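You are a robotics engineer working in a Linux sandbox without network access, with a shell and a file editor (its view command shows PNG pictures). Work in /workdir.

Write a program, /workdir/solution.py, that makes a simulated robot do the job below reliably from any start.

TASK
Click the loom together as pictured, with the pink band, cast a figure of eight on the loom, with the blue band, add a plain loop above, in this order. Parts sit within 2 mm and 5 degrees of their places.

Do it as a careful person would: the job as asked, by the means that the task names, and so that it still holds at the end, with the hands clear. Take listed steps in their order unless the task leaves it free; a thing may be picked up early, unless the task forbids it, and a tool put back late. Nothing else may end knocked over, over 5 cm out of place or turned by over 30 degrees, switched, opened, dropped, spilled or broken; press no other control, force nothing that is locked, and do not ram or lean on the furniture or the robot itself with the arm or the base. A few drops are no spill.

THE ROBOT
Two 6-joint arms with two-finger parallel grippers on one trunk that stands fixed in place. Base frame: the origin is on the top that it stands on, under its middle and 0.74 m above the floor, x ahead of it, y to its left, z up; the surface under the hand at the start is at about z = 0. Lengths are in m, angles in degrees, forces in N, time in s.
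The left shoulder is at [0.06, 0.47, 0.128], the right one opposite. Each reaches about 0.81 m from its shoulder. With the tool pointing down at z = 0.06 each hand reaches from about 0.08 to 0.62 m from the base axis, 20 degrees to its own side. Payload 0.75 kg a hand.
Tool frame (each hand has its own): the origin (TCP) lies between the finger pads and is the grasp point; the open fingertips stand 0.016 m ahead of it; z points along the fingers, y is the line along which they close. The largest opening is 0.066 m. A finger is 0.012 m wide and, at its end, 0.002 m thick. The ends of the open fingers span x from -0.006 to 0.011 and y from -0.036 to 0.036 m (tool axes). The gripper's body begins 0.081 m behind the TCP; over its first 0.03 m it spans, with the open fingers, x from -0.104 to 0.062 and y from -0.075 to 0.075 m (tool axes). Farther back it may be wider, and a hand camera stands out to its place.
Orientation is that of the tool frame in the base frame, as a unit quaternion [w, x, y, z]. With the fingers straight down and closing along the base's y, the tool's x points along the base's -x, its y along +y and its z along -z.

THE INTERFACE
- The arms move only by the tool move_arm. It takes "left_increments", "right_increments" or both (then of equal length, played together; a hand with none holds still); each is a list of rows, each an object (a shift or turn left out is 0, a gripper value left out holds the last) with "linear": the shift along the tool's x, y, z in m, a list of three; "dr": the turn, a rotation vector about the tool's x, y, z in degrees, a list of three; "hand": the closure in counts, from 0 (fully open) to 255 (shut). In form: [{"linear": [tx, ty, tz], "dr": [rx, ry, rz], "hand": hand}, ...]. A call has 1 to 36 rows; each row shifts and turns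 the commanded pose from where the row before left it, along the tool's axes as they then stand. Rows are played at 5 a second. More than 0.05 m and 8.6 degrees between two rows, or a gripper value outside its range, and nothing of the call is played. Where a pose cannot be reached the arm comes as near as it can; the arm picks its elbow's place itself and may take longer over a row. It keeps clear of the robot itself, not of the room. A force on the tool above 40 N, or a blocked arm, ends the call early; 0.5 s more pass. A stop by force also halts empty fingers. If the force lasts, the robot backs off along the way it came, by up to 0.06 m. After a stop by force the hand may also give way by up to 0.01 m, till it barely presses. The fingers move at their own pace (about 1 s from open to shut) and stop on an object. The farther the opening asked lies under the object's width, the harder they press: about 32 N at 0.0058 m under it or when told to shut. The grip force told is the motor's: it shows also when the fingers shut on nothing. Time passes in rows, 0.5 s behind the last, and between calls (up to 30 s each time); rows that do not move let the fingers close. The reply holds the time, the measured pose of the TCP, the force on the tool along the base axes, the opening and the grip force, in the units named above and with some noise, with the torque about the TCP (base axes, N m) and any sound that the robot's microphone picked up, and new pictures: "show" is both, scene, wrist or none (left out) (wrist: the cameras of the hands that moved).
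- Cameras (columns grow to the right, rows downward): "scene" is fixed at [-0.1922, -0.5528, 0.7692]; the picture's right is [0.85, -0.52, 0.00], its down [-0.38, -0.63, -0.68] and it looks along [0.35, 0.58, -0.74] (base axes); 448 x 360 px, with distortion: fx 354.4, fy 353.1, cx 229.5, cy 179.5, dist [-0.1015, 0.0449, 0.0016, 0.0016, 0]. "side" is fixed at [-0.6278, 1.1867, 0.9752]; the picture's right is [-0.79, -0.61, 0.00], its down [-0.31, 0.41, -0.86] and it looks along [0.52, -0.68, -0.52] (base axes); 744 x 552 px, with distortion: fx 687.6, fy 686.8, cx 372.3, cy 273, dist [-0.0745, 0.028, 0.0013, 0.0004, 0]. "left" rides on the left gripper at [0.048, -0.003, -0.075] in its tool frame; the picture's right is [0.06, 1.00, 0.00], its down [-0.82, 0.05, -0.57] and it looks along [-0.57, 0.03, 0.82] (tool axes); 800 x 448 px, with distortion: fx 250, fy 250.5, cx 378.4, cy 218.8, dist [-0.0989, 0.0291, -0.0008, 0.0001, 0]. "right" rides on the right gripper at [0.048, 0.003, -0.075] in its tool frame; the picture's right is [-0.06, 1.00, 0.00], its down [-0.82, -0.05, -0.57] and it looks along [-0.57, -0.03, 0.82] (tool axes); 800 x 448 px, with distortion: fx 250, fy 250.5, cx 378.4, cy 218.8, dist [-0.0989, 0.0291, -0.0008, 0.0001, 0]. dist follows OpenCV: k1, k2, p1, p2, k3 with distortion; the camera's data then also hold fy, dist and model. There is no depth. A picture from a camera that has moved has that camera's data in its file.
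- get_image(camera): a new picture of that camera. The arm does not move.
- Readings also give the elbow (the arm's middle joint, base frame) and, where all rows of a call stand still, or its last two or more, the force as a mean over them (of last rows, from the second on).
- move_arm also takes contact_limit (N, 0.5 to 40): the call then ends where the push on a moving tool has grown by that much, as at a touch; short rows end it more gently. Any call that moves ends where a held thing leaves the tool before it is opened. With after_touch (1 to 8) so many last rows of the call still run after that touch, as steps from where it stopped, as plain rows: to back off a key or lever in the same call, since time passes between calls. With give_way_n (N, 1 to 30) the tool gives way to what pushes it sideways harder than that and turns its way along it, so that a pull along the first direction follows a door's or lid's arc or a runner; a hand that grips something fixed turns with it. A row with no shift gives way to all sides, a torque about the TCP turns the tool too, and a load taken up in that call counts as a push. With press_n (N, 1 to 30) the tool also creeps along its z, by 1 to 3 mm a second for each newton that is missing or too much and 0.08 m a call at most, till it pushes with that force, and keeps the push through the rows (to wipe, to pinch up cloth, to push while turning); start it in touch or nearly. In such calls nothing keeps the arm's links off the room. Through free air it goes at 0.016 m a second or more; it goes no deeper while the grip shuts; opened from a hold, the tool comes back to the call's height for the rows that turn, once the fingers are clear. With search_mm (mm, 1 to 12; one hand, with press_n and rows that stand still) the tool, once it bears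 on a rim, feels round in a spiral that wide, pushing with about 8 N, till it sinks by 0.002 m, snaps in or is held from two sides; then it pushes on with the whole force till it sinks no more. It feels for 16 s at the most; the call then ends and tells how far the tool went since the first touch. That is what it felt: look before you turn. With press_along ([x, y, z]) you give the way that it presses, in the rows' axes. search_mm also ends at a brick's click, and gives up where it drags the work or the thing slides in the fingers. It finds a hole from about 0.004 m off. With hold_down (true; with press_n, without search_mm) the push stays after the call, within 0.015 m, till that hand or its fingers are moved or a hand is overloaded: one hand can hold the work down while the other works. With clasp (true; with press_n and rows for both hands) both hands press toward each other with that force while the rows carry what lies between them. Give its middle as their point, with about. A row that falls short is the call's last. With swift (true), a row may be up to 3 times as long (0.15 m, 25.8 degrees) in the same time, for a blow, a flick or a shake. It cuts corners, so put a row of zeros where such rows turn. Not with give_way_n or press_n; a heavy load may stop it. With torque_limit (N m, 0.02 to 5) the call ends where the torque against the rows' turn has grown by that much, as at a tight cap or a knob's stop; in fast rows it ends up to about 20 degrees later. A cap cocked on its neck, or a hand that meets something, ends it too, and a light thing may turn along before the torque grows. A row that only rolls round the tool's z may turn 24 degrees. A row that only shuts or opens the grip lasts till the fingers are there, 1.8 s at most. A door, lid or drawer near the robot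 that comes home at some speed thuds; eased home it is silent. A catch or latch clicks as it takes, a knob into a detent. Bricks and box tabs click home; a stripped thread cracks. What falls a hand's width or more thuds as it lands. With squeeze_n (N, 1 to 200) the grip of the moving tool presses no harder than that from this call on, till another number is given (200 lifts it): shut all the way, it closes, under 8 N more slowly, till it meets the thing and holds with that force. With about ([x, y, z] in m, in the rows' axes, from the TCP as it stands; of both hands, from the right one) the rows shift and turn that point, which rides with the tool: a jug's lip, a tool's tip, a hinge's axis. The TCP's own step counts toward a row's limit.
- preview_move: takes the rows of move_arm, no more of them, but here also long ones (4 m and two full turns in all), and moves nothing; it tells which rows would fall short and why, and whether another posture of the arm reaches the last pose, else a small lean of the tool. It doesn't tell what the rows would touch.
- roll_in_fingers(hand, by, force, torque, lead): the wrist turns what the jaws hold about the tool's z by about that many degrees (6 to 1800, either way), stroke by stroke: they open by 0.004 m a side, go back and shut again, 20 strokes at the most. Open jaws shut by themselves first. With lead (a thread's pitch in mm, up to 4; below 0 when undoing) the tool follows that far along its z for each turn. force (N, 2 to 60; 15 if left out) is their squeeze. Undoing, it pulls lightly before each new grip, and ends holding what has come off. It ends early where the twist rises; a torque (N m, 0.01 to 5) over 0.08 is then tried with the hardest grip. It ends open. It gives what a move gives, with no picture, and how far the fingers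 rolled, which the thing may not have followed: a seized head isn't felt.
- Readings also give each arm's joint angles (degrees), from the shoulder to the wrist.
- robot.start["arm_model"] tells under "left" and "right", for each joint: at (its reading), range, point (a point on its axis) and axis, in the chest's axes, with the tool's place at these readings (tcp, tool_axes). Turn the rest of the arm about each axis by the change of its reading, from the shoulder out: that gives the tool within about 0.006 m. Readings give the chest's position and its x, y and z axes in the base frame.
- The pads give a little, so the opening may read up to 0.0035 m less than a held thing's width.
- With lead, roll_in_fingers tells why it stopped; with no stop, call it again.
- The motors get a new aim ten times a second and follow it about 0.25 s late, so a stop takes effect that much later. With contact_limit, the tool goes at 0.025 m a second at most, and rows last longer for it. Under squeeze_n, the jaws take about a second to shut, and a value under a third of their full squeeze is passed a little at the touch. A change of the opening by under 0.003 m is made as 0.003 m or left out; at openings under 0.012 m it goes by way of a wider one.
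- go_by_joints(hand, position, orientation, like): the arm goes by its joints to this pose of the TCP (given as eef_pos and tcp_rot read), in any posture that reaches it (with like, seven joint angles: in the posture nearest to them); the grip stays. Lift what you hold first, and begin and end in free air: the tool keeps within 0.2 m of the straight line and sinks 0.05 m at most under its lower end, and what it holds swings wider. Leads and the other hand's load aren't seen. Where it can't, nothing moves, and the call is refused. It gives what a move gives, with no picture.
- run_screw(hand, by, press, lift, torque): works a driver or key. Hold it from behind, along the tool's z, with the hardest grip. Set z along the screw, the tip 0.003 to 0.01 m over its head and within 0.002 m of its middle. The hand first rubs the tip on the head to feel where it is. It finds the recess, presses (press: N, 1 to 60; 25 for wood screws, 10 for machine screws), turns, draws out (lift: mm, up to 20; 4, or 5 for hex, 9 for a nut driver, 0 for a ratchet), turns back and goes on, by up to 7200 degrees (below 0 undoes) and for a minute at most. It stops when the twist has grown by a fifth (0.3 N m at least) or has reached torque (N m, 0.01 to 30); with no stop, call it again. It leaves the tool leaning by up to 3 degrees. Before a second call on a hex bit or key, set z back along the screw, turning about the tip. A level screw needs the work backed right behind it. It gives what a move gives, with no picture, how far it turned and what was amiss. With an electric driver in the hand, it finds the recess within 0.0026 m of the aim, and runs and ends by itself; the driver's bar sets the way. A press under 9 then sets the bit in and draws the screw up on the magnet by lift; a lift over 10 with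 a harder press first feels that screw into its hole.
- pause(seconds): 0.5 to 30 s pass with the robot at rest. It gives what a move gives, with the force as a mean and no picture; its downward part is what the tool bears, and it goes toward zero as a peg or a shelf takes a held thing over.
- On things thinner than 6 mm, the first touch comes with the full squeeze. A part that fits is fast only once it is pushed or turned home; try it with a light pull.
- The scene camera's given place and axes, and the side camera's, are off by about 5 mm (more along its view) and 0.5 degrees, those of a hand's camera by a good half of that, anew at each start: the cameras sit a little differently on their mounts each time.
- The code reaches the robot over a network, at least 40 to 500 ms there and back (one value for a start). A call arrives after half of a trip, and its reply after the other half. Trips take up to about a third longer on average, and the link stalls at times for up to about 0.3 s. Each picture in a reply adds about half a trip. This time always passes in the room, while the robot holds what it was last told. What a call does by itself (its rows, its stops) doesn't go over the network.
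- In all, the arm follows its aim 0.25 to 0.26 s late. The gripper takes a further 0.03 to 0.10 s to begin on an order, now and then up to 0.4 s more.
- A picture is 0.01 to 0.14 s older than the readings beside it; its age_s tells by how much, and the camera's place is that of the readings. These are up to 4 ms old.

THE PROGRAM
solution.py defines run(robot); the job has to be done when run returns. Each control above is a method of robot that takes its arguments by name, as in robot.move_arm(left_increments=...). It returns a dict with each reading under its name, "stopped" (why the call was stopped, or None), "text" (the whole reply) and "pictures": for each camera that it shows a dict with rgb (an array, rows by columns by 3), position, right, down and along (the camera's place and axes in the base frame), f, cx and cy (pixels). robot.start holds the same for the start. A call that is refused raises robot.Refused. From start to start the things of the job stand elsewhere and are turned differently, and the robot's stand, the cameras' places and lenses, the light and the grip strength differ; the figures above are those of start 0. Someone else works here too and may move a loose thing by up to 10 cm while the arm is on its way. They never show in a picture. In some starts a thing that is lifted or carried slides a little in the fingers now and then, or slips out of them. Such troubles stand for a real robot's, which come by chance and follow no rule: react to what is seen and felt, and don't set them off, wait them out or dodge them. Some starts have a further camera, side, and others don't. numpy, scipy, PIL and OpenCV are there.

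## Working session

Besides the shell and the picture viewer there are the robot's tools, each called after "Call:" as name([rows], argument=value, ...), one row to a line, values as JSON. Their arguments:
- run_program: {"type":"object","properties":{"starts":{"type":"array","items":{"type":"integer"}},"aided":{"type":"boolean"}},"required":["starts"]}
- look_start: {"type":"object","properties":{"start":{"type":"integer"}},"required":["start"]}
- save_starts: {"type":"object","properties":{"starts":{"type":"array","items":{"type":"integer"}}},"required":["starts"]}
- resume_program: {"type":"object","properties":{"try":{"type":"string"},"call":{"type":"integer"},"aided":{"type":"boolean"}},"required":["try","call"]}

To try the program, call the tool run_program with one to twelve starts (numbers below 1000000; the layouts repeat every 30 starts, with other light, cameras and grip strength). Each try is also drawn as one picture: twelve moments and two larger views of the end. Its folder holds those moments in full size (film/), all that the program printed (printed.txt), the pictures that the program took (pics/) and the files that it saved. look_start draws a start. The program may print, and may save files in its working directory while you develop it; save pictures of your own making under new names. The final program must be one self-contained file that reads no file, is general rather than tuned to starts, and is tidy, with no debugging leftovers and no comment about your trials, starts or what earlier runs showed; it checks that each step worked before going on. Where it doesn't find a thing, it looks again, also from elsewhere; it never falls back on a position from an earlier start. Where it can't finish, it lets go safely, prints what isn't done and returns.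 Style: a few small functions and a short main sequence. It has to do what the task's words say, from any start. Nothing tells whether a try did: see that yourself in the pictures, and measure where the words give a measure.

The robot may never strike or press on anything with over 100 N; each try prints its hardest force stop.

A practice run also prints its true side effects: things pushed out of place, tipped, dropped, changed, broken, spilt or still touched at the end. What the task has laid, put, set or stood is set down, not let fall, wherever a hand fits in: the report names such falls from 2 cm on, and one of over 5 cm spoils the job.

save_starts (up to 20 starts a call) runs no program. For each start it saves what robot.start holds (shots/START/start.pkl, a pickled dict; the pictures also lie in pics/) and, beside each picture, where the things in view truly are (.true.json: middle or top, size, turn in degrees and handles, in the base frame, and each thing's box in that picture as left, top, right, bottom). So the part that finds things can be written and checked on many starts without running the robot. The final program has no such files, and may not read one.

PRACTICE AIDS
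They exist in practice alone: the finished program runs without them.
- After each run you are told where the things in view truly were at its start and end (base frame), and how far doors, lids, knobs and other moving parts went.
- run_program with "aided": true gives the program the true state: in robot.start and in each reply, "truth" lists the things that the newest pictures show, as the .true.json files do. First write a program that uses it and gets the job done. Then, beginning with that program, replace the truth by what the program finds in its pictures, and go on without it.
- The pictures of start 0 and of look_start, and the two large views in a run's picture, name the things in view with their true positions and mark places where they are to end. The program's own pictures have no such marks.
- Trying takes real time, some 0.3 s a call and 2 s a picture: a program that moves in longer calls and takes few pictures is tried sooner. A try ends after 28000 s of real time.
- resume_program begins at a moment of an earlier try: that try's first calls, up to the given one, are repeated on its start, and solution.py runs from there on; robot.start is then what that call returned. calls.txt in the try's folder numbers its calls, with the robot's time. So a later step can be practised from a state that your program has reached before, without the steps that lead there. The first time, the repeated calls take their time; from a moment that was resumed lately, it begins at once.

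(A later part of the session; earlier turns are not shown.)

```bash
cd /workdir && wc -l src/*.py && cat src/10_geometry.py src/20_view.py src/25_parts.py
```

```text
   75 src/10_geometry.py
  175 src/20_view.py
  171 src/25_parts.py
  285 src/30_arm.py
  295 src/40_scene.py
  170 src/45_search.py
  324 src/50_handling.py
  200 src/60_bands.py
   30 src/70_main.py
 1725 total
"""Click a band loom together and cast two bands on it.

The arms first calibrate themselves on the loom board.  After that every part is
found with a hand camera, measured again in the fingers, and checked once it is set.
Poses are 4x4 matrices in the base frame; lengths are metres and angles degrees.
"""
from collections import namedtuple
from contextlib import suppress
from functools import cached_property, lru_cache
from itertools import islice, product

import cv2
import numpy as np
from numpy.linalg import inv, norm
from scipy import ndimage
from scipy.optimize import least_squares
from scipy.spatial.transform import Rotation

MM = 0.001
UNITS = np.array([MM] * 3 + [np.pi / 180] * 3)


class Trouble(Exception):
    """A step did not work."""


# ---------------------------------------------------------------- geometry

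def shift(x=0.0, y=0.0, z=0.0):
    pose = np.eye(4)
    pose[:3, 3] = x, y, z
    return pose


def turn(axis, degrees):
    i, j = {'x': (1, 2), 'y': (2, 0), 'z': (0, 1)}[axis]
    pose = np.eye(4)
    pose[i, i] = pose[j, j] = np.cos(np.radians(degrees))
    pose[j, i] = np.sin(np.radians(degrees))
    pose[i, j] = -pose[j, i]
    return pose


def nudge(step):
    """The pose of a step of three shifts (mm) and a rotation vector (degrees)."""
    step = np.asarray(step, float) * UNITS
    pose = shift(*step[:3])
    pose[:3, :3] = cv2.Rodrigues(step[3:])[0]
    return pose


def step_between(a, b):
    """The step, in the axes of a, that leads from a to b."""
    pose = inv(a) @ b
    return np.r_[pose[:3, 3], Rotation.from_matrix(pose[:3, :3]).as_rotvec()] / UNITS


def carry(pose, points):
    return np.asarray(points, float) @ pose[:3, :3].T + pose[:3, 3]


def flat(x, y, yaw, z=0.0):
    return shift(x, y, z) @ turn('z', yaw)


def yaw_of(pose):
    return np.degrees(np.arctan2(pose[1, 0], pose[0, 0]))


def wrap(degrees):
    return (degrees + 180) % 360 - 180


DOWN = turn('y', 180)


# ---------------------------------------------------------------- pictures

# Silhouette edges of one finger near its tip: two ends and the outward side (tool axes, mm).
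FINGER_EDGES = np.array([[[9.0, 1.5, 16.0], [14.34, 12.34, -10.0], [1, 1, 0]],
                         [[-1.44, -0.03, 16.0], [-16.0, 4.02, -24.0], [0, -1, 0]]]) * MM


class View:
    """A hand camera's picture and where it was taken from."""

    def __init__(self, arm, picture):
        self.arm, self.joints, self.width = arm, arm.joints.copy(), arm.width
        self.picture = picture['rgb']
        self.matrix = np.array([[picture['f'], 0, picture['cx']],
                                [0, picture.get('fy', picture['f']), picture['cy']], [0, 0, 1]])
        self.dist = np.array(picture.get('dist', np.zeros(5)), float)
        self.pose = arm.pose @ arm.mount

    @property
    def rgb(self):
        return np.float32(self.picture)

    def project(self, points, pose=None):
        local = carry(inv(self.pose if pose is None else pose), points)
        depth = np.maximum(local[..., 2], 1e-3)
        x, y = np.clip(local[..., 0] / depth, -3, 3), np.clip(local[..., 1] / depth, -3, 3)
        k1, k2, p1, p2, k3 = self.dist
        r = x * x + y * y
        gain = 1 + r * (k1 + r * (k2 + r * k3))
        bent = np.stack([x * gain + 2 * p1 * x * y + p2 * (r + 2 * x * x),
                         y * gain + p1 * (r + 2 * y * y) + 2 * p2 * x * y], -1)
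        return bent * self.matrix[[0, 1], [0, 1]] + self.matrix[:2, 2]

    def on_plane(self, pixels, height):
        """Where the rays through these pixels meet a level plane."""
        rays = cv2.undistortPointsIter(np.array(pixels, float).reshape(-1, 1, 2), self.matrix, self.dist,
                                       None, None, (cv2.TERM_CRITERIA_COUNT, 30, 0)).reshape(-1, 2)
        rays = np.c_[rays, np.ones(len(rays))] @ self.pose[:3, :3].T
        return self.pose[:3, 3] + rays * (height - self.pose[2, 3]) / np.minimum(rays[:, 2:], -1e-3)

    def tints(self, rgb=None):
        """How much bluer and how much more magenta than the table each pixel is."""
        red, green, blue = np.moveaxis(np.log((self.rgb if rgb is None else rgb) + 4), -1, 0)
        return blue - red - self.arm.table_tint[0], (red + blue) / 2 - green - self.arm.table_tint[1]

    @cached_property
    def free(self):
        """The pixels that the hand's own fingers do not cover."""
        rows, columns = self.picture.shape[:2]
        hidden = np.zeros((rows, columns), np.uint8)
        (tip, outer, _), (heel, inner, _) = FINGER_EDGES
        for side in (-1, 1):
            points = (np.array([inner, heel, tip * [0.8, 0, 1.05], outer]) + [0, self.width / 2, 0]) * [1, side, 1]
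            a, b, c, d = self.project(points, self.arm.mount)
            border = columns * (side > 0)
            outline = [a + (a - b) * 3, a, b, c, d, [border, d[1] - 15], [border, 2 * rows]]
            cv2.fillPoly(hidden, [np.int32(outline)], 1)
        return np.float32(1 - cv2.dilate(hidden, np.ones((7, 7), np.uint8)))

    @cached_property
    def grain(self):
        """Each pixel's edge as a vector at twice the angle of its normal, longer (up to 1) the clearer it is."""
        down, right = np.gradient(cv2.GaussianBlur(np.log(self.rgb.mean(-1) + 8), (0, 0), 0.65))
        power = down ** 2 + right ** 2
        gain = cv2.erode(self.free, np.ones((3, 3))) / (power + 6 * np.median(power) + 1e-9)
        return np.float32(np.dstack([right ** 2 - down ** 2, 2 * right * down]) * gain[..., None])

    @cached_property
    def sparkle(self):
        """Fine detail, which gives a clear bar away on the plain table."""
        grey = cv2.GaussianBlur(self.rgb.mean(-1), (0, 0), 0.7)
        plain = np.float32(cv2.medianBlur(np.uint8(grey), 7))
        detail = abs(grey - plain)
        return cv2.GaussianBlur(np.clip(20 * (detail - 2 * np.median(detail) - 0.5) / (plain + 20), 0, 1), (0, 0), 1)


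def sample(image, pixels):
    pixels = np.float32(pixels)
    return cv2.remap(image, pixels[..., 0], pixels[..., 1], cv2.INTER_LINEAR)


def find_edges(view, pose, points, tangents, outward, reach, judge):
    """Search across projected model edges for the step that judge(colours) describes.

    judge gives a level that is high inside, and which samples may be inside and outside.
    """
    pixels = view.project(points, pose)
    along = view.project(points + 1e-4 * tangents, pose) - pixels
    normals = along[:, ::-1] * [1, -1] / (norm(along, axis=1, keepdims=True) + 1e-12)
    normals *= np.sign(((view.project(points + 1e-4 * outward, pose) - pixels) * normals).sum(1))[:, None]
    steps = np.arange(-reach - 3, reach + 3.1, 0.5)
    level, inside, outside = judge(sample(view.rgb, pixels[:, None] + steps[:, None] * normals[:, None]))
    drop = (level[:, 4:-8] - level[:, 8:-4]) * (inside[:, :-12] & outside[:, 12:])
    best, rows = drop.argmax(1), np.arange(len(points))
    ramp = level[rows[:, None], best[:, None] + np.arange(13)]
    share = np.clip((ramp - ramp[:, -1:]) / (ramp[:, :1] - ramp[:, -1:] + 1e-9), 0, 1)
    found = pixels + normals * (steps[best] + 0.5 * (share.sum(1) - 0.5))[:, None]
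    good = (drop[rows, best] > 0.08) & (found > 6).all(1) & (found < np.array(view.picture.shape[1::-1]) - 6).all(1)
    return points[good], found[good], normals[good]


def fit_camera(view, start, hinge, doubt, reaches, outline, judge):
    """The camera pose that lays outline(pose) on the picture's edges, its information and the edges' count.

    The fit steps from start about the frame hinge, by about as much as doubt allows.
    """
    def posed(step):
        return hinge @ nudge(step) @ inv(hinge) @ start

    step, information, count = np.zeros(6), np.zeros((6, 6)), 0
    prior = np.diag(1 / np.asarray(doubt, float) ** 2)
    for reach in reaches:
        points, found, normals = find_edges(view, posed(step), *outline(posed(step)), reach, judge)
        if len(points) < 10:
            return start, np.zeros((6, 6)), 0
        for _ in range(3):
            miss = [((view.project(points, posed(step + change)) - found) * normals).sum(1)
                    for change in np.r_[np.zeros((1, 6)), np.eye(6) * 0.01]]
            slope = (np.array(miss[1:]) - miss[0]) / 0.01
            weight = 1 / ((reach / 4) ** 2 + miss[0] ** 2)
            information = slope * weight @ slope.T
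            step = step - np.linalg.solve(information + prior, slope * weight @ miss[0] + prior @ step)
        count = int((abs(miss[0]) < 1).sum())
    view.last = points, found, miss[0]  #DBG
    return posed(step), information, count


def fit_fingers(view, start):
    """The camera's pose in the tool frame, from the outline of the fingers."""
    points, tangents, outward = [], [], []
    for a, b, out in FINGER_EDGES:
        for mirror in ([1, 1, 1], [1, -1, 1]):
            for t in np.linspace(0.08, 1, 20):
                points.append((a + t * (b - a) + [0, view.width / 2, 0]) * mirror)
                tangents.append((b - a) / norm(b - a) * mirror)
                outward.append(out / MM * mirror)

    def judge(colours):
        light = colours.mean(-1)
        return -light / 200, light < 85, light > 95

    model = np.array(points), np.array(tangents), np.array(outward)
    return fit_camera(view, start, start, [3, 3, 5, 0.5, 0.5, 0.5], (30, 15, 8, 4, 2, 2), lambda _: model, judge)


BOARD_HALF = np.array([0.0421, 0.1402])
BOARD_TOP, BOARD_ROUNDING = 0.01, 0.0027


def fit_board(view, start, doubt, reaches):
    """The camera's pose in the board's frame, from the board's outline."""
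    def outline(pose):
        points, tangents, outward = [], [], []
        for axis, (across, along) in enumerate((np.eye(3)[:2], np.eye(3)[1::-1])):
            spots = np.arange(4 * MM - BOARD_HALF[1 - axis], BOARD_HALF[1 - axis] - 3 * MM, 2 * MM)
            spots = spots[abs(spots) > 15 * MM * axis]
            for side in (-1, 1):
                slant = np.arctan2(BOARD_HALF[axis] - side * pose[axis, 3], pose[2, 3] - BOARD_TOP)
                inset, drop = BOARD_ROUNDING * (1 - np.array([np.cos(slant), np.sin(slant)]))
                inset, height = (inset, BOARD_TOP - drop) if slant > 0 else (0.7 * MM, 0.5 * MM)
                edge = side * across * (BOARD_HALF[axis] - inset) + [0, 0, height]
                points += list(edge + spots[:, None] * along)
                tangents += [along] * len(spots)
                outward += [side * across] * len(spots)
        return np.array(points), np.array(tangents), np.array(outward)

    def judge(colours):
        blue, magenta = view.tints(colours)
        light = colours.mean(-1)
        plain = abs(magenta) < 0.2
        return blue, (blue > 0.28) & plain & (light > 30), (blue < 0.14) & plain & (light > 50)

    return fit_camera(view, start, start, doubt, reaches, outline, judge)



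# ---------------------------------------------------------------- the parts as they look

def mirrored(corners):
    """Corners (mm) and their mirror images in x and y."""
    return np.concatenate([np.array(corners, float) * [x, y, 1] for x in (-1, 1) for y in (-1, 1)]) * MM


def circle(x, radius, z, count=12):
    angles = np.linspace(0, 2 * np.pi, count, endpoint=False)
    return np.c_[x + radius * np.cos(angles), radius * np.sin(angles), np.full(count, z)] * MM


# A cross piece as convex solids: tabs, floor, box, side walls and studs.
STUD = 16.2
CROSS_SOLIDS = ([mirrored([(x, y, z) for x, y in corners for z in (0, top)])
                 for corners, top in (([(21.35, 2.7), (18.6, 4.5)], 0.7), ([(14.2, 4.5), (10.6, 7)], 0.7), ([(8.3, 7)], 8.85))]
                + [mirrored([(10.6, 0.7, 0), (10.6, 0.7, 8.85)]) + [0, y * MM, 0] for y in (-6.3, 6.3)]
                + [np.r_[circle(x, 2.9, 0.7), circle(x, 2.9, 4.9), circle(x, 1.55, 7.4)] for x in (-STUD, STUD)])


def silhouette(view, pose, solids):
    """Points on the visible outline of a union of convex solids, with tangents and outward sides."""
    outlines = [solid[cv2.convexHull(np.float32(view.project(solid, pose)), returnPoints=False)[:, 0]]
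                for solid in solids]
    hulls = [np.float32(view.project(corners, pose)) for corners in outlines]
    rows = []
    for corners, own in zip(outlines, hulls):
        for a, b in zip(corners, np.roll(corners, -1, 0)):
            count = int(norm(b - a) / (0.7 * MM)) + 1
            points = a + (np.arange(count)[:, None] + 0.5) / count * (b - a)
            rows += [(point, (b - a) / norm(b - a), (point - corners.mean(0)) / MM)
                     for point, pixel in zip(points, view.project(points, pose))
                     if all(cv2.pointPolygonTest(hull, pixel, True) < 0.05 for hull in hulls if hull is not own)]
    rows = np.array(rows)
    return rows[sample(view.free, view.project(rows[:, 0], pose)[None])[0] > 0.99].transpose(1, 0, 2)


def purple(colours):
    """How purple colours are: about 0.4 to 1 on a cross piece and 0 beside it."""
    red, green, blue = np.moveaxis(colours, -1, 0)
    return (np.minimum(red, blue) - green) / (colours.max(-1) + 10)


def fit_cross(view, guess, doubt, reaches=(16, 8, 4, 2, 2)):
    """A cross piece's pose from its outline, or None."""
    def judge(colours):
        red, green, blue = np.moveaxis(colours, -1, 0)
        return ((red + blue) / 2 - green) / 60, purple(colours) > 0.2, purple(colours) < 0.12

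    camera, _, count = fit_camera(view, inv(guess) @ view.pose, np.eye(4), doubt, reaches,
                                  lambda pose: silhouette(view, pose, CROSS_SOLIDS), judge)
    view.count = count  #DBG
    return view.pose @ inv(camera) if count > 40 else None


def painted(view, pose, solids):
    """The pixels that convex solids cover."""
    mask = np.zeros(view.picture.shape[:2], np.uint8)
    for solid in solids:
        cv2.fillConvexPoly(mask, cv2.convexHull(np.int32(view.project(carry(pose, solid)).round())), 1)
    return mask > 0


def purple_patches(view, known):
    """Labels of the purple patches in a picture, without the cross pieces at these known poses."""
    colour = purple(cv2.blur(view.rgb, (3, 3)))
    mask = ndimage.binary_closing(ndimage.binary_propagation(colour > 0.25, mask=colour > 0.1), np.ones((3, 3)))
    for pose in known:
        if carry(inv(view.pose), pose[:3, 3])[2] > 0.04:
            mask[painted(view, pose, [mirrored([(24, 10, -2), (24, 10, 12)])])] = 0
    return ndimage.label(ndimage.binary_fill_holes(mask))[0]


def spot_crosses(view, patches, height):
    """Level frames in the middles of the cross pieces that a picture shows whole, were they at this height."""
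    inside = ndimage.binary_erosion(view.free, iterations=2)
    places = []
    for rows, columns in ndimage.value_indices(patches, ignore_value=0).values():
        if 40 < len(rows) < 12000 and inside[rows, columns].all():
            spots = view.on_plane(np.c_[columns, rows], height)[:, :2]
            spread, axes = np.linalg.eigh(np.cov(spots.T))
            if 8 * MM < np.sqrt(spread[1]) < 15 * MM and 2 * MM < np.sqrt(abs(spread[0])) < 8 * MM:
                places.append(flat(*spots.mean(0), np.degrees(np.arctan2(axes[1, 1], axes[0, 1])), height))
    return places


# A peg bar as upright cylinders (mm): place along it, radius, bottom and top.
PEGS, PEG_TOP, BORE = np.arange(-50, 51, 20), 23.0, 3.0
BAR_CYLINDERS = np.array([(x, 4.4, 1.5 * (abs(x) == 30), 8.5) for x in range(-50, 51, 10)]
                         + [(x, *size) for x in PEGS for size in ((2.6, 8.5, 21), (3.3, 21, PEG_TOP))])
ON_ITS_SIDE = shift(0, 11.5 * MM, 4.5 * MM) @ turn('x', 92)


def bar_edges(eye):
    """Points and tangents of the edges that a bar shows to an eye in its frame; those seen through it are left out."""
    rows = []
    for x, radius, bottom, top in BAR_CYLINDERS:
        rims = [(radius, bottom), (radius, top)] + [(BORE, bottom), (BORE, top)] * (x not in PEGS)
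        rows += [(point, np.cross([0, 0, 1], point - [x * MM, 0, 0])) for size, z in rims for point in circle(x, size, z, 24)
                 if z < 20 or point[0] / MM < x + 1]
        across = np.cross([0, 0, 1], eye - [x * MM, 0, 0])
        rows += [(np.array([x, 0, z]) * MM + side * radius * MM * across / norm(across), [0, 0, MM])
                 for side in (-1, 1) for z in np.arange(bottom + 0.5, top)]
    points, tangents = np.transpose(rows, (1, 0, 2))
    rays = points[:, None] / MM + np.arange(0.5, 30)[:, None] * ((eye - points) / norm(eye - points, axis=1)[:, None])[:, None]
    seen = np.ones(len(points), bool)
    for x, radius, bottom, top in BAR_CYLINDERS:
        off = np.hypot(rays[..., 0] - x, rays[..., 1])
        seen &= ~((off < radius - 0.1) & (off > (BORE + 0.1) * (x not in PEGS)) & (rays[..., 2] > bottom) & (rays[..., 2] < top)).any(1)
    return np.array([points[seen], tangents[seen]])


def edge_match(view, pose, edges, steps, blur=0.9):
    """How well the picture's grain runs along a model's edges (0 to 1), for each of these steps from its pose."""
    points, tangents = edges[:, ::int(blur / 0.5)]
    along = view.project(carry(pose, points + 0.05 * tangents)) - view.project(carry(pose, points))
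    right, down = (along / norm(along, axis=1, keepdims=True)).T
    steps = np.asarray(steps) * UNITS
    moved = points @ Rotation.from_rotvec(steps[:, 3:]).as_matrix().transpose(0, 2, 1) + steps[:, None, :3]
    found = sample(np.dstack([cv2.GaussianBlur(view.grain, (0, 0), blur), view.free]), view.project(moved, inv(pose) @ view.pose))
    match = found[..., 0] * (down ** 2 - right ** 2) - found[..., 1] * 2 * right * down
    return match.sum(1) / np.maximum(found[..., 2].sum(1), 0.4 * len(points))


def peg_contrast(view, pose):
    """How much more fine detail a picture shows on a bar's pegs than between them (up to 1)."""
    stems = np.array([[[x + aside, 0, z] for aside in (-2, 0, 2) for z in np.linspace(13, PEG_TOP, 9)] for x in PEGS])
    pixels = [view.project(carry(pose, (stems + [off, 0, 0]) * MM)) for off in (0, -10, 10)]
    seen = np.min([sample(view.free, places).mean(1) for places in pixels], 0)
    on, before, behind = (sample(view.sparkle, places).mean(1) @ seen for places in pixels)
    between = (before + behind) / 2
    return (on - between) / (on + between + 0.1 * max(seen.sum(), 2))


def fit_bar(views, guess, doubt):
    """How much a bar stands out near a guess, and the pose at which its edges lie best on those of these pictures."""
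    def match(pose, steps, blur=0.9):
        return np.mean([edge_match(view, pose, own, steps, blur) for view, own in zip(views, edges)], 0)

    edges = [bar_edges(inv(guess)[:3] @ view.pose[:, 3]) for view in views]
    random, doubt = np.random.default_rng(0), np.asarray(doubt, float)
    steps = random.normal(size=(3000, 6)) * doubt
    for blur, spread in ((1.6, 0.8), (1.2, 0.4), (0.9, 0.2), (0.9, 0.1), (0.9, 0)):
        best = steps[np.argsort(0.002 * ((steps / doubt) ** 2).sum(1) - match(guess, steps, blur))[:20]]
        steps = np.r_[best, np.repeat(best, 12, 0) + random.normal(size=(240, 6)) * np.minimum(spread * np.r_[1, 1, 1, 5, 1, 1], doubt / 2)]
    pose = guess @ nudge(best[0])
    shifts = np.arange(-60, 61, 10) if doubt[0] > 3 else np.zeros(1)
    here, *beside = (match(pose, np.outer(shifts + off, np.eye(6)[0])) for off in (0, -5, 5))
    pegs = 0.22 * np.mean([[peg_contrast(view, pose @ shift(along * MM)) for along in shifts] for view in views], 0)
    best = np.argmax(here + pegs)
    return (here - np.mean(beside, 0) + pegs)[best], pose @ shift(shifts[best] * MM)


def spot_combs(detail, known, step):
    """Cells, yaws and scores of comb shapes in a map of fine detail; known marks the cells that count."""
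    ticks = np.arange(-0.066, 0.0661, step) / MM
    best, yaws = np.zeros(detail.shape), np.zeros(detail.shape)
    for yaw in range(0, 360, 4):
        along, across, _ = np.moveaxis(carry(turn('z', -yaw), np.dstack([*np.meshgrid(ticks, ticks, indexing='ij'), 0 * ticks[None].repeat(len(ticks), 0)])), -1, 0)
        barrels = (abs(along) < 54.5) & (abs(across - 7) < 4.5)
        pegs = (abs(along) < 54.5) & (abs(along % 20 - 10) < 3.3) & (abs(across + 5) < 7)
        around = (abs(along) < 63) & (abs(across) < 18) & ~ndimage.binary_dilation(barrels | pegs)
        barrels, pegs, around = (cv2.filter2D(np.float32(detail * known), -1, np.float32(mask / mask.sum()))
                                 for mask in (barrels, pegs, around))
        score = np.sqrt(np.maximum(barrels - around, 0) * np.maximum(pegs - around, 0))
        yaws[score > best] = yaw
        best = np.maximum(best, score)
    peaks = np.argwhere((best == ndimage.maximum_filter(best, int(0.03 / step))) & (best > 0.02))
    return sorted(((best[i, j], (i, j), yaws[i, j]) for i, j in peaks), reverse=True)
```

```bash
cd /workdir && cat src/40_scene.py src/45_search.py
```

```text
# ---------------------------------------------------------------- the table

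MAP_STEP = 0.002
MAP_X, MAP_Y = np.arange(-0.24, 0.6, MAP_STEP), np.arange(-0.7, 0.7, MAP_STEP)
MAP = np.stack(np.meshgrid(MAP_X, MAP_Y, [0.0], indexing='ij'), -1)[:, :, 0]
# The robot's own feet, shoulders and mast, as upright cylinders: x, y to both sides, radius, height.
FIXTURES = [(0.06, 0.47, 0.105, 0.04), (-0.08, 0.47, 0.09, 0.09), (0.06, 0.47, 0.06, 0.2),
            (0.0, 0.0, 0.057, 0.085), (-0.025, 0.0, 0.03, 1.0), (-0.065, 0.0, 0.03, 1.0), (-0.105, 0.0, 0.03, 1.0)]
TABLE_HALF, STAND = 0.68, 0.11
SEATS = (0.09, 0.03, -0.03, -0.09)
# The board, its seats and the band stand, as boxes: the place from the board's middle, and a top corner (mm).
FITTINGS = ([(0, 0, (43, 141, 12)), (0, 0, (12, 163, 6))] + [(0, y, (25, 10, 17)) for y in SEATS]
            + [(STAND, 0, corner) for corner in ((14, 52, 15), (13, 73, 6), (3, 36, 25))])
PARK, HUB = (0.27, 0.47, 0.24), (0.24, 0.25, 0.18)
SURVEY = [(0.3, 0.4, -15), (0.3, 0.14, -15), (0.24, 0.3, 0), (0.2, 0.14, 0), (0.08, 0.2, 0), (-0.03, 0.22, 10)]


def mapped(views, measure, height=0.0, cells=MAP):
    """For each cell of the table map, the mean of measure(view) over the views that show it, the nearest first."""
    total, weights = np.zeros(cells.shape[:2]), np.full(cells.shape[:2], 1e-9)
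    for view in views:
        pixels = view.project(cells + [0, 0, height])
        weight = sample(view.free, pixels) / norm(cells - view.pose[:3, 3], axis=-1) ** 4
        total += weight * sample(np.float32(measure(view)), pixels)
        weights += weight
    return total / weights


def shows_table(view):
    colours = cv2.blur(view.rgb, (3, 3))
    blue, magenta = view.tints(colours)
    return (abs(blue) < 0.075) & (abs(magenta) < 0.05) & (colours.mean(-1) > 60)


def shows_board(view):
    colours = cv2.blur(view.rgb, (3, 3))
    blue, magenta = view.tints(colours)
    return (blue > 0.3) & (abs(magenta) < 0.15) & (colours.mean(-1) > 55)


def on_map(values, points):
    return ndimage.map_coordinates(values, ((points[:, :2] - MAP[0, 0, :2]) / MAP_STEP).T, order=0, mode='nearest')


def enter_solid(heights, corners):
    """Enter the solid between these corners in a map of heights."""
    cells = np.int32(((corners[:, 1::-1] - MAP[0, 0, 1::-1]) / MAP_STEP).round())
    inside = cv2.fillConvexPoly(np.zeros(heights.shape, np.uint8), cv2.convexHull(cells), 1) > 0
    heights[inside] = np.maximum(heights[inside], corners[:, 2].max())


def open_table(views):
    """The cells of the map where these pictures show bare table, or small things on it."""
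    return ndimage.minimum_filter(ndimage.maximum_filter(mapped(views, shows_table) > 0.7, 21), 21)


def upright_at(place, arm):
    """The tool pointing down at a place on this arm's side."""
    return shift(*np.multiply(place, [1, arm.sign, 1])) @ DOWN


class Scene:
    """What is known of the table: the board's pose, bare places and how high things stand."""

    def __init__(self, robot):
        self.robot = robot
        self.arms = [Arm(robot, 'left'), Arm(robot, 'right')]
        self.board = self.casting = None
        self.fixed = self.heights = np.zeros(MAP.shape[:2])
        self.table = np.zeros(MAP.shape[:2], bool)
        self.loose, self.seated, self.failed = [], [], []
        self.sides = -0.62, 0.62

    def travel(self, arm, goal, **options):
        """Take the hand through free air by the lowest way that clears everything, taking new aim near its end."""
        if not arm.reaches(goal, -1):
            raise Trouble('a place is out of reach')
        last = arm.solve(goal)
        hub = np.r_[arm.solve(upright_at(HUB, arm))[:5], (arm.joints[5] + last[5]) / 2]
        routes = [[last]]
        for middle, height in product(([], [hub]), (0.055, 0.07, 0.085, 0.105, 0.13, 0.18)):
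            up, down = (arm.solve(arm.lifted(pose, height - pose[2, 3])) for pose in (arm.pose, goal))
            routes.append([up, *middle, down, last])
        hull = np.r_[HAND_HULL, finger_points(arm.width), finger_points(options.get('opening', 0)), arm.load]
        heights = ndimage.maximum_filter(self.heights, 15)

        def cost(route):
            way = way_through([arm.joints, *route])
            beside, room = np.transpose([[self.clearance(arm, joints, hull, tops) for tops in (heights, self.heights)] for joints in way]) / MM
            top = max(arm.pose_at(joints)[2, 3] for joints in way)
            return (np.clip(20 - beside, 0, 30) ** 2 + 10 * np.clip(-room, 0, 30) ** 2).sum() + len(way) + 0.5 * top / MM

        routes.sort(key=cost)
        way = way_through([arm.joints, *next(filter(arm.may_go, routes), routes[0])])
        TRACE.append(('travel', SPY.n, [round(self.clearance(arm, joints, hull, heights) / MM) for joints in way], round(max(arm.pose_at(joints)[2, 3] for joints in way) / MM)))  #DBG
        if len(way) > 7:
            arm.follow(way_through([arm.joints, *way[:-4]]), **options)
            way, options = way_through([arm.joints, *way[-4:]]), {}
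        arm.follow(way, **options)
        TRACE.append(('arrived', SPY.n, (arm.pose - goal)[:3, 3] / MM))  #DBG
        if norm((arm.pose - goal)[:3, 3]) > 0.025:
            raise Trouble('the %s arm did not get where it should' % arm.side)

    def park(self, arm):
        """Take an arm out of the way; tells whether it had to move."""
        arm.tweak = np.eye(4)
        away = norm((arm.pose - upright_at(PARK, arm))[:3, 3]) > 0.03
        if away:
            self.travel(arm, upright_at(PARK, arm))
        return away

    def make_way(self, arm):
        return self.park(self.arms[arm.sign > 0])

    def survey(self, arm):
        """Pictures of this arm's half of the table."""
        views = []
        for x, y, tilt in SURVEY:
            self.travel(arm, flat(x, y * arm.sign, 0, 0.21) @ turn('y', tilt) @ DOWN, opening=FULL_OPEN)
            views.append(arm.look())
        return views

    def map_heights(self, views):
        """Behind any wide edge beyond the band stand, something is taken to rise like a leaning card."""
        ahead, aside, _ = np.moveaxis(carry(inv(self.board), MAP), -1, 0)
        edges = mapped(views, lambda view: ndimage.minimum_filter(shows_table(view), 3) | (purple(view.rgb) > 0.1)) < 0.6
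        behind = np.maximum.accumulate(edges & (ahead > STAND + 0.04 * (abs(aside) < 0.1)) | (ahead > 0.25))
        hidden = ndimage.binary_opening(ndimage.maximum_filter(behind, (1, 9)), np.ones((1, 90)))
        self.fixed = ndimage.maximum_filter(np.minimum(2 * np.cumsum(hidden, 0) * MAP_STEP + 0.012 * hidden, 0.27), (3, 29))
        self.sides = [side * max(TABLE_HALF + side * self.board[1, 3], 0.62) for side in (-1, 1)]
        self.fixed[-1] = self.fixed[:, (MAP_Y < max(self.sides[0], MAP_Y[1])) | (MAP_Y > min(self.sides[1], MAP_Y[-2]))] = 1
        self.table = open_table(views)
        for x, y, corner in FITTINGS:
            enter_solid(self.fixed, carry(self.board @ shift(x, y), mirrored([corner])))
        for x, y, radius, top in FIXTURES:
            self.fixed[np.hypot(MAP[..., 0] - x, abs(MAP[..., 1]) - y) < radius] = top
        self.map_parts()

    def map_parts(self, without=None):
        self.heights = self.fixed.copy()
        for part in self.loose + self.seated:
            if part is not without:
                enter_solid(self.heights, carry(part.pose, part.hull))

    def parts(self, kind):
        return [part for part in self.loose + self.seated if isinstance(part, kind)]

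    def height_at(self, points):
        return on_map(self.heights, points)

    def clearance(self, arm, joints, hull=HAND_HULL, heights=None):
        """By how much the hand clears everything on the table, and the elbow the table's sides."""
        points, elbow = carry(arm.pose_at(joints), hull), arm.elbow(joints)[1]
        below = on_map(self.heights if heights is None else heights, points)
        return min((points[:, 2] - below).min(), elbow - self.sides[0], self.sides[1] - elbow)

    def allows(self, arm, pose, room=0.012, margin=3.0):
        """Whether the hand can take a pose, unless things went wrong there twice."""
        failures = sum(hand is arm and norm((pose - place)[:3] * [0.1, 0.1, 0.1, 1]) < 0.05 for hand, place in self.failed)
        return failures < 2 and arm.reaches(pose, margin) and self.clearance(arm, arm.solve(pose)) > room

    def permits(self, arm, poses):
        """Whether the robot's own guard lets the tool take these poses, one after the other."""
        stops = [arm.solve(pose) for pose in [upright_at(HUB, arm), arm.lifted(poses[0], 0.13 - poses[0][2, 3])] + poses]
        return arm.may_go(stops) or self.make_way(arm) and arm.may_go(stops)

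    def viewpoint(self, arm, eyes, sights):
        """A pose of the tool with its camera at one of these places, from which it sees all these points."""
        def candidates():
            for eye, tilt in product(eyes, (0, 20, -20, 40)):
                poses = [flat(*eye[:2], yaw, eye[2]) @ turn('y', tilt) @ DOWN @ shift(*-arm.mount[:3, 3]) for yaw in range(0, 360, 20)]
                poses = [pose for pose in poses if arm.sees(pose, sights).all() and self.allows(arm, pose, 0.035, 4)]
                poses = [pose for pose in poses if self.clearance(arm, arm.solve(pose), finger_points(FULL_OPEN)) > 0.025]
                yield from sorted(poses, key=lambda pose: norm(arm.solve(pose) - arm.joints))[:1]

        for pose in islice(candidates(), 6):
            if self.permits(arm, [pose]):
                return pose
        raise Trouble('a place cannot be looked at')

    def views_across(self, place, distance, corner, first=None):
        """Slanting pictures of a level rectangle (corner in mm) from both of its sides, by whichever hand can take them."""
        sights, views = carry(place, mirrored([(*corner, 0), (0, 0, 0)])), []
        for side in (1, -1):
            eyes = [carry(place @ turn('z', yaw) @ turn('x', side * slant), [0, 0, distance * far])
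                    for slant, far in ((45, 1), (35, 1.2), (20, 1.2)) for yaw in (0, 25, -25)]
            for arm in sorted(self.arms, key=lambda arm: norm(arm.shoulder - place[:3, 3]) * (arm is not first)):
                with suppress(Trouble):
                    pose = self.viewpoint(arm, eyes, sights)
                    self.make_way(arm)
                    self.travel(arm, pose, opening=FULL_OPEN)
                    views.append(arm.look())
                    break
        return views

    def find_board(self, views):
        """A first guess of the board's pose: the blue-grey patch of its size."""
        blue = mapped(views, shows_board, BOARD_TOP) > 0.4
        labels, count = ndimage.label(ndimage.binary_opening(ndimage.binary_closing(blue, iterations=4), iterations=6))
        guesses = []
        for label in range(1, count + 1):
            centre, size, angle = cv2.minAreaRect(np.float32(MAP[labels == label][:, :2] / MM))
            miss = norm(np.sort(size) * MM - 2 * BOARD_HALF)
            guesses.append((miss, *np.array(centre) * MM, wrap(2 * (angle + 90 * (size[0] > size[1]))) / 2))
        if not guesses or min(guesses)[0] > 0.12:
            return None
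        return flat(*min(guesses)[1:])

    def board_views(self, arm, count=8):
        """Pictures of the board from postures that differ as much as they can."""
        poses = [self.board @ flat(0, aside * arm.sign, yaw, height) @ turn('y', tilt) @ DOWN @ shift(-back)
                 for aside in (0.03, 0.1, 0.17, 0.24) for yaw in range(0, 360, 45)
                 for tilt, height, back in ((0, 0.07, 0.02), (0, 0.13, 0.03), (30, 0.09, 0.03), (-20, 0.09, 0.0))]
        poses = [pose for pose in poses if self.allows(arm, pose, 0.04, 6)]
        rim = carry(self.board, [[x * BOARD_HALF[0], y * BOARD_HALF[1], 0] for x in (-1, 1) for y in (-1, -0.5, 0, 0.5, 1)])
        poses = [pose for pose in poses if arm.sees(pose, rim).sum() > 6]
        joints = np.array([arm.solve(pose) for pose in poses]).reshape(-1, 6)
        if len(poses) < 4:
            raise Trouble('the board cannot be seen from enough sides')
        chosen = [int(abs(joints[:, 5]).argmin())]
        while len(chosen) < min(count, len(poses)):
            apart = norm((joints[:, None] - joints[chosen]) * [2, 1, 1, 1, 1, 0.4], axis=-1)
            chosen.append(int(apart.min(1).argmax()))
        views = []
        for index in sorted(chosen, key=lambda i: joints[i, 5]):
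            self.travel(arm, poses[index])
            views.append(arm.look())
        return views

    def calibrate(self, views):
        """Fit joint offsets, camera mounts and the board's pose to pictures of the board and of the fingers."""
        mounts, board = [arm.mount for arm in self.arms], self.board
        doubt = np.r_[np.tile([2.5] * 6 + [2, 3, 4, 0.3, 0.3, 0.3] + [4, 2, 0.7, 0.2, 0.25, 0.01], 2), 30, 30, 10]

        def adopt(x):
            for arm, mount, part in zip(self.arms, mounts, (x[:18], x[18:36])):
                arm.offsets, arm.mount = part[:6], mount @ nudge(part[6:12])
                arm.stand = shift(*arm.shoulder) @ nudge(part[12:]) @ shift(*-arm.shoulder)
            self.board = board @ nudge([x[36], x[37], 0, 0, 0, x[38]])

        def camera(view):
            return inv(self.board) @ view.arm.pose_at(view.joints) @ view.arm.mount

        def weigh(information, noise):
            return np.linalg.cholesky(inv(inv(information + 1e-6 * np.eye(6)) + np.diag(np.square(noise)))).T

        def misses(x):
            adopt(x)
            return np.concatenate([x / doubt] + [weight @ step_between(seen, view.arm.mount if own else camera(view))
                                                 for view, own, seen, weight in sights])

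        fingers = []
        for view in views:
            seen, information, count = fit_fingers(view, view.arm.mount)
            if count > 50:
                fingers.append((view, True, seen, weigh(information, [0.6] * 3 + [0.1] * 3)))
        x = np.zeros(39)
        for spread, reaches in ((15, (60, 35, 20, 10, 5, 3)), (5, (20, 10, 5, 3)), (2, (8, 4, 3))):
            sights = list(fingers)
            for view in views:
                seen, information, count = fit_board(view, camera(view), [spread] * 3 + [spread / 3] * 3, reaches)
                if count > 60:
                    sights.append((view, False, seen, weigh(information, [0.3] * 3 + [0.09] * 3)))
            fit = least_squares(misses, x, loss='soft_l1', max_nfev=12, diff_step=None, x_scale=doubt)
            x = fit.x
            adopt(x)
            cost = fit.cost  #DBG
        for view in views:
            view.pose = self.board @ camera(view)
        note_calibration(self, sights, views); say('calib', len(fingers), len(sights) - len(fingers), round(cost))  #DBG

    def prepare(self):
        """Look the table over and calibrate both arms; gives the pictures of the table."""
        views = []
        for arm in self.arms:
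            self.park(arm)
        for arm in self.arms:
            own = self.survey(arm)
            arm.table_tint = np.median(np.concatenate(
                [np.reshape([tint[:150:4, 200:600:4] for tint in view.tints()], (2, -1)) for view in own], 1), 1)
            views += own
            self.park(arm)
        self.board = self.find_board(views)
        if self.board is None:
            raise Trouble('the loom board was not found')
        self.map_heights(views)
        close = []
        for arm in self.arms:
            close += self.board_views(arm)
            self.park(arm)
        self.calibrate(views + close)
        self.map_heights(views)
        return views



# ---------------------------------------------------------------- the parts as they are found and held

# The tool's pose on a part, the opening to come with, the width to expect and the squeeze.
Grip = namedtuple('Grip', 'pose opening width squeeze')


def reach_down(lean, yaw):
    """The tool's pose round the lowest point of its fingertips, leaning about the line along which they close."""
    corner = TIP + np.array([(lean != 0) + 4.5 * np.sign(lean), 0, 0]) * MM
    return turn('z', yaw) @ turn('y', -lean) @ DOWN @ shift(*-corner)


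def upright(pose):
    return pose[2, 2] > 0.7


def resting(pose, across, spin):
    """The doubt about a part that rests on the table: it may only shift along it and spin."""
    up = abs(pose[2, :3]).round()
    return np.r_[across * (1 - up), spin * up] + 0.02


def best_of(tries, least):
    """Of rows of scores and poses, one row for each way to lie, the best pose in the best row; None if it scores too little."""
    score, pose = max(max(tries, key=lambda fits: sum(score for score, _ in fits)), key=lambda fit: fit[0], default=(0, None))
    return pose if score > least else None


class Part:
    """A loose or seated part; its frame is in the middle of its underside, with x along it."""

    def __init__(self, pose):
        self.pose = pose

    @property
    def middle(self):
        return carry(self.pose, self.hull.mean(0))

    @property
    def floor(self):
        return carry(self.pose, self.hull)[:, 2].min()

    def doubt(self):
        return resting(self.pose, 2, 3) if self.floor < 3 * MM else np.array([2, 2, 2, 3, 3, 3])

    def grips(self, pose):
        """The grips that come from above and do not reach under the part."""
        floor = carry(pose, self.hull)[:, 2].min() - 0.3 * MM
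        return [grip for grip in self.home_grips + self.spare_grips if (pose @ grip.pose)[2, 2] < -0.57
                and carry(pose @ grip.pose, finger_points(grip.opening))[:, 2].min() > floor]


class Cross(Part):
    name, clear = 'cross piece', False
    hull = mirrored([(x, 7, z) for x in (10, 21) for z in (0, 8.8)])
    rests = [shift(z=height * MM) @ turn('x', roll) @ shift(z=-4.4 * MM) for roll, height in ((0, 4.4), (90, 7), (-90, 7), (180, 4.4))]
    home_grips = [Grip(shift(z=5.5 * MM) @ reach_down(0, yaw), 0.026, 0.013, 200) for yaw in (0, 180)]
    # Leaning, by its sides or its studs; then by its tabs, at a slant that lets it be tipped over.
    spare_grips = ([Grip(shift(z=z * MM) @ reach_down(lean, yaw + way), opening, width, 15)
                    for z, way, opening, width in ((1.5, 0, 0.024, 0.013), (1.5, 90, 0.05, 0.04), (6.5, 0, 0.024, 0.013))
                    for lean in (0, 30, -30) for yaw in (0, 180)]
                   + [Grip(shift(z=4.4 * MM) @ turn('x', roll) @ shift(z=-depth * MM) @ reach_down(0, yaw), 0.052, 0.04, 15)
                      for depth, rolls in ((4.5, (45, -45)), (1.5, (135, -135))) for roll in rolls for yaw in (90, -90)])
    lead_in, play, ways = 3 * MM, 0.9, (0, 180)
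    crown, crown_width = (0, 0, 8.85 * MM), 0.016

    @staticmethod
    def fit(view, guess, doubt):
        return fit_cross(view, guess, doubt)

    @staticmethod
    def spot(scene, views):
        """Level frames where these pictures hint at a piece, those seen from nearest first."""
        known = [part.pose for part in scene.parts(Cross)]
        hints = [(norm((view.pose - place)[:3, 3]), place) for view in views
                 for place in spot_crosses(view, purple_patches(view, known), 4 * MM)]
        return [place for _, place in sorted(hints, key=lambda hint: hint[0]) if on_map(scene.fixed, place[None, :3, 3]) < 0.03]

    @staticmethod
    def recognise(scene, views, place):
        """The pose of the piece that these pictures show near a place, on whichever face it lies; or None."""
        def fitted(view, patches, spot, rest):
            guess = spot @ rest
            pose = fit_cross(view, guess, [8, 8, 8, 2, 2, 2] + resting(guess, 0, 8))
            if pose is not None and Cross(pose).floor < 5 * MM:
                pose = fit_cross(view, flat(*Cross(pose).middle[:2], yaw_of(pose)) @ rest, resting(guess, 5, 5))
            if pose is None:
                return 0, None
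            model = painted(view, pose, CROSS_SOLIDS)
            seen = np.isin(patches, patches[model]) & (patches > 0)
            return (model & seen).sum() / (model | seen).sum(), pose

        sights, known = [], [part.pose for part in scene.parts(Cross)]
        for view in views:
            patches = purple_patches(view, known)
            spots = sorted(spot_crosses(view, patches, 4 * MM), key=lambda spot: norm((spot - place)[:3, 3]))
            sights += [(view, patches, shift(z=-4 * MM) @ spot) for spot in spots[:1] if norm((spot - place)[:3, 3]) < 0.045]
        tries = [[fitted(*sight, rest) for sight in sights] for rest in Cross.rests]
        say('  recognise', [v.name for v, _, _ in sights], [[round(float(c), 2) for c, _ in t] for t in tries])  #DBG
        return best_of(tries, 0.76)


class Bar(Part):
    name, clear = 'peg bar', True
    hull = mirrored([(x, 4.4, z) for x in (10, 32, 54) for z in (0, PEG_TOP)])
    rests = [ON_ITS_SIDE, ON_ITS_SIDE @ turn('z', 180), np.eye(4)]
    home_grips = [Grip(shift(z=2 * MM) @ reach_down(0, yaw), 0.022, 0.008, 200) for yaw in (0, 180)]
    # Round two neighbouring pegs, with the fingers' lowest point on the table as the bar lies.
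    spare_grips = [Grip(inv(rest) @ shift(along * MM, -4.5 * MM, 0.5 * MM) @ reach_down(lean, yaw), 0.034, 0.025, 15)
                   for rest in rests[:2] for slants in (((47, 90), (-42, -90), (0, 90), (0, -90)), ((-15, 90),))
                   for along in (0, -20, 20, -40, 40) for lean, yaw in slants]
    lead_in, play, ways = 6.5 * MM, 1.3, (0,)
    crown, crown_width = (10 * MM, 0, PEG_TOP * MM), 0.0

    @staticmethod
    def fit(view, guess, doubt):
        contrast, pose = fit_bar([view], guess, doubt)
        view.count = round(contrast, 3)  #DBG
        return pose if contrast > 0.14 else None

    @staticmethod
    def spot(scene, views):
        """Level frames where these pictures hint at a bar, the clearest first."""
        unknown = open_table(views) & ~ndimage.binary_dilation(scene.heights > 0)
        combs = spot_combs(mapped(views, lambda view: view.sparkle, 4.5 * MM), unknown, MAP_STEP)
        return [flat(*MAP[cell][:2], yaw) for score, cell, yaw in combs if score > 0.1]

    @staticmethod
    def recognise(scene, views, place):
        """The pose of the bar that these pictures show near a place, lying or standing; or None."""
        guesses = [place @ flat(0, aside * MM, yaw) @ rest for aside, yaw, rest in
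                   ((0, 0, ON_ITS_SIDE), (0, 180, ON_ITS_SIDE), (14, 180, ON_ITS_SIDE), (7, 0, np.eye(4)), (-4, 0, np.eye(4)))]
        tries = [[fit_bar([view], guess, resting(guess, 5, 3)) for view in views] for guess in guesses]
        say('  recognise', [v.name for v in views], [[round(float(c), 2) for c, _ in t] for t in tries])  #DBG
        return best_of(tries, 0.2)


def enter_part(scene, kind, pose, last):
    """Enter a part as loose.  Its ends look alike: it is taken to lie on the side, or else to point the way, that it last did."""
    part = kind(max(pose, pose @ turn('z', 180), key=lambda pose: 2 * pose[2, :2] @ last[2, :2] + pose[:3, 0] @ last[:3, 0]))
    if all(norm(part.middle - other.middle) > 0.012 for other in scene.parts(kind)):
        scene.loose.append(part)
        scene.map_parts()


def follow_hints(scene, kind, views, last, tried):
    """Enter the parts of a kind that these pictures hint at, each once it is recognised in them or in closer ones."""
    half, most = kind.hull[:, :2].max(0) / MM, len(tried) + 7 - len(scene.parts(kind))
    for place in kind.spot(scene, views):
        if len(scene.parts(kind)) < 4 and len(tried) < most and all(
                (abs(step_between(other, place)[:2]) > [1.8 * half[0], 16]).any() for other in tried):
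            tried.append(place)
            pose = None if kind.clear else kind.recognise(scene, views, place)
            if pose is None or not upright(pose):
                pose = kind.recognise(scene, scene.views_across(place, 0.165, half + 8), place)
            say('  hint', place[:2, 3] / MM, round(yaw_of(place)), None if pose is None else (kind(pose).middle / MM, round(yaw_of(pose)), pose[2, :3]))  #DBG
            if pose is not None:
                enter_part(scene, kind, pose, last)


def search(scene, kind, last, views=()):
    """Find the missing parts of a kind: in these pictures, else round the last pose of one, else outward from there."""
    grid = [np.array(spot) for spot in product((0.0, 0.2, 0.4), (-0.4, -0.2, 0.0, 0.2, 0.4))]
    spots, tried = [last[:2, 3]] + sorted(grid, key=lambda spot: norm(spot - last[:2, 3])), []
    while len(scene.parts(kind)) < 4 and (views or spots):
        say(' search', spots[:1])  #DBG
        follow_hints(scene, kind, views or scene.views_across(flat(*spots.pop(0), 0), 0.25, (60, 60)), last, tried)
        views = ()
```

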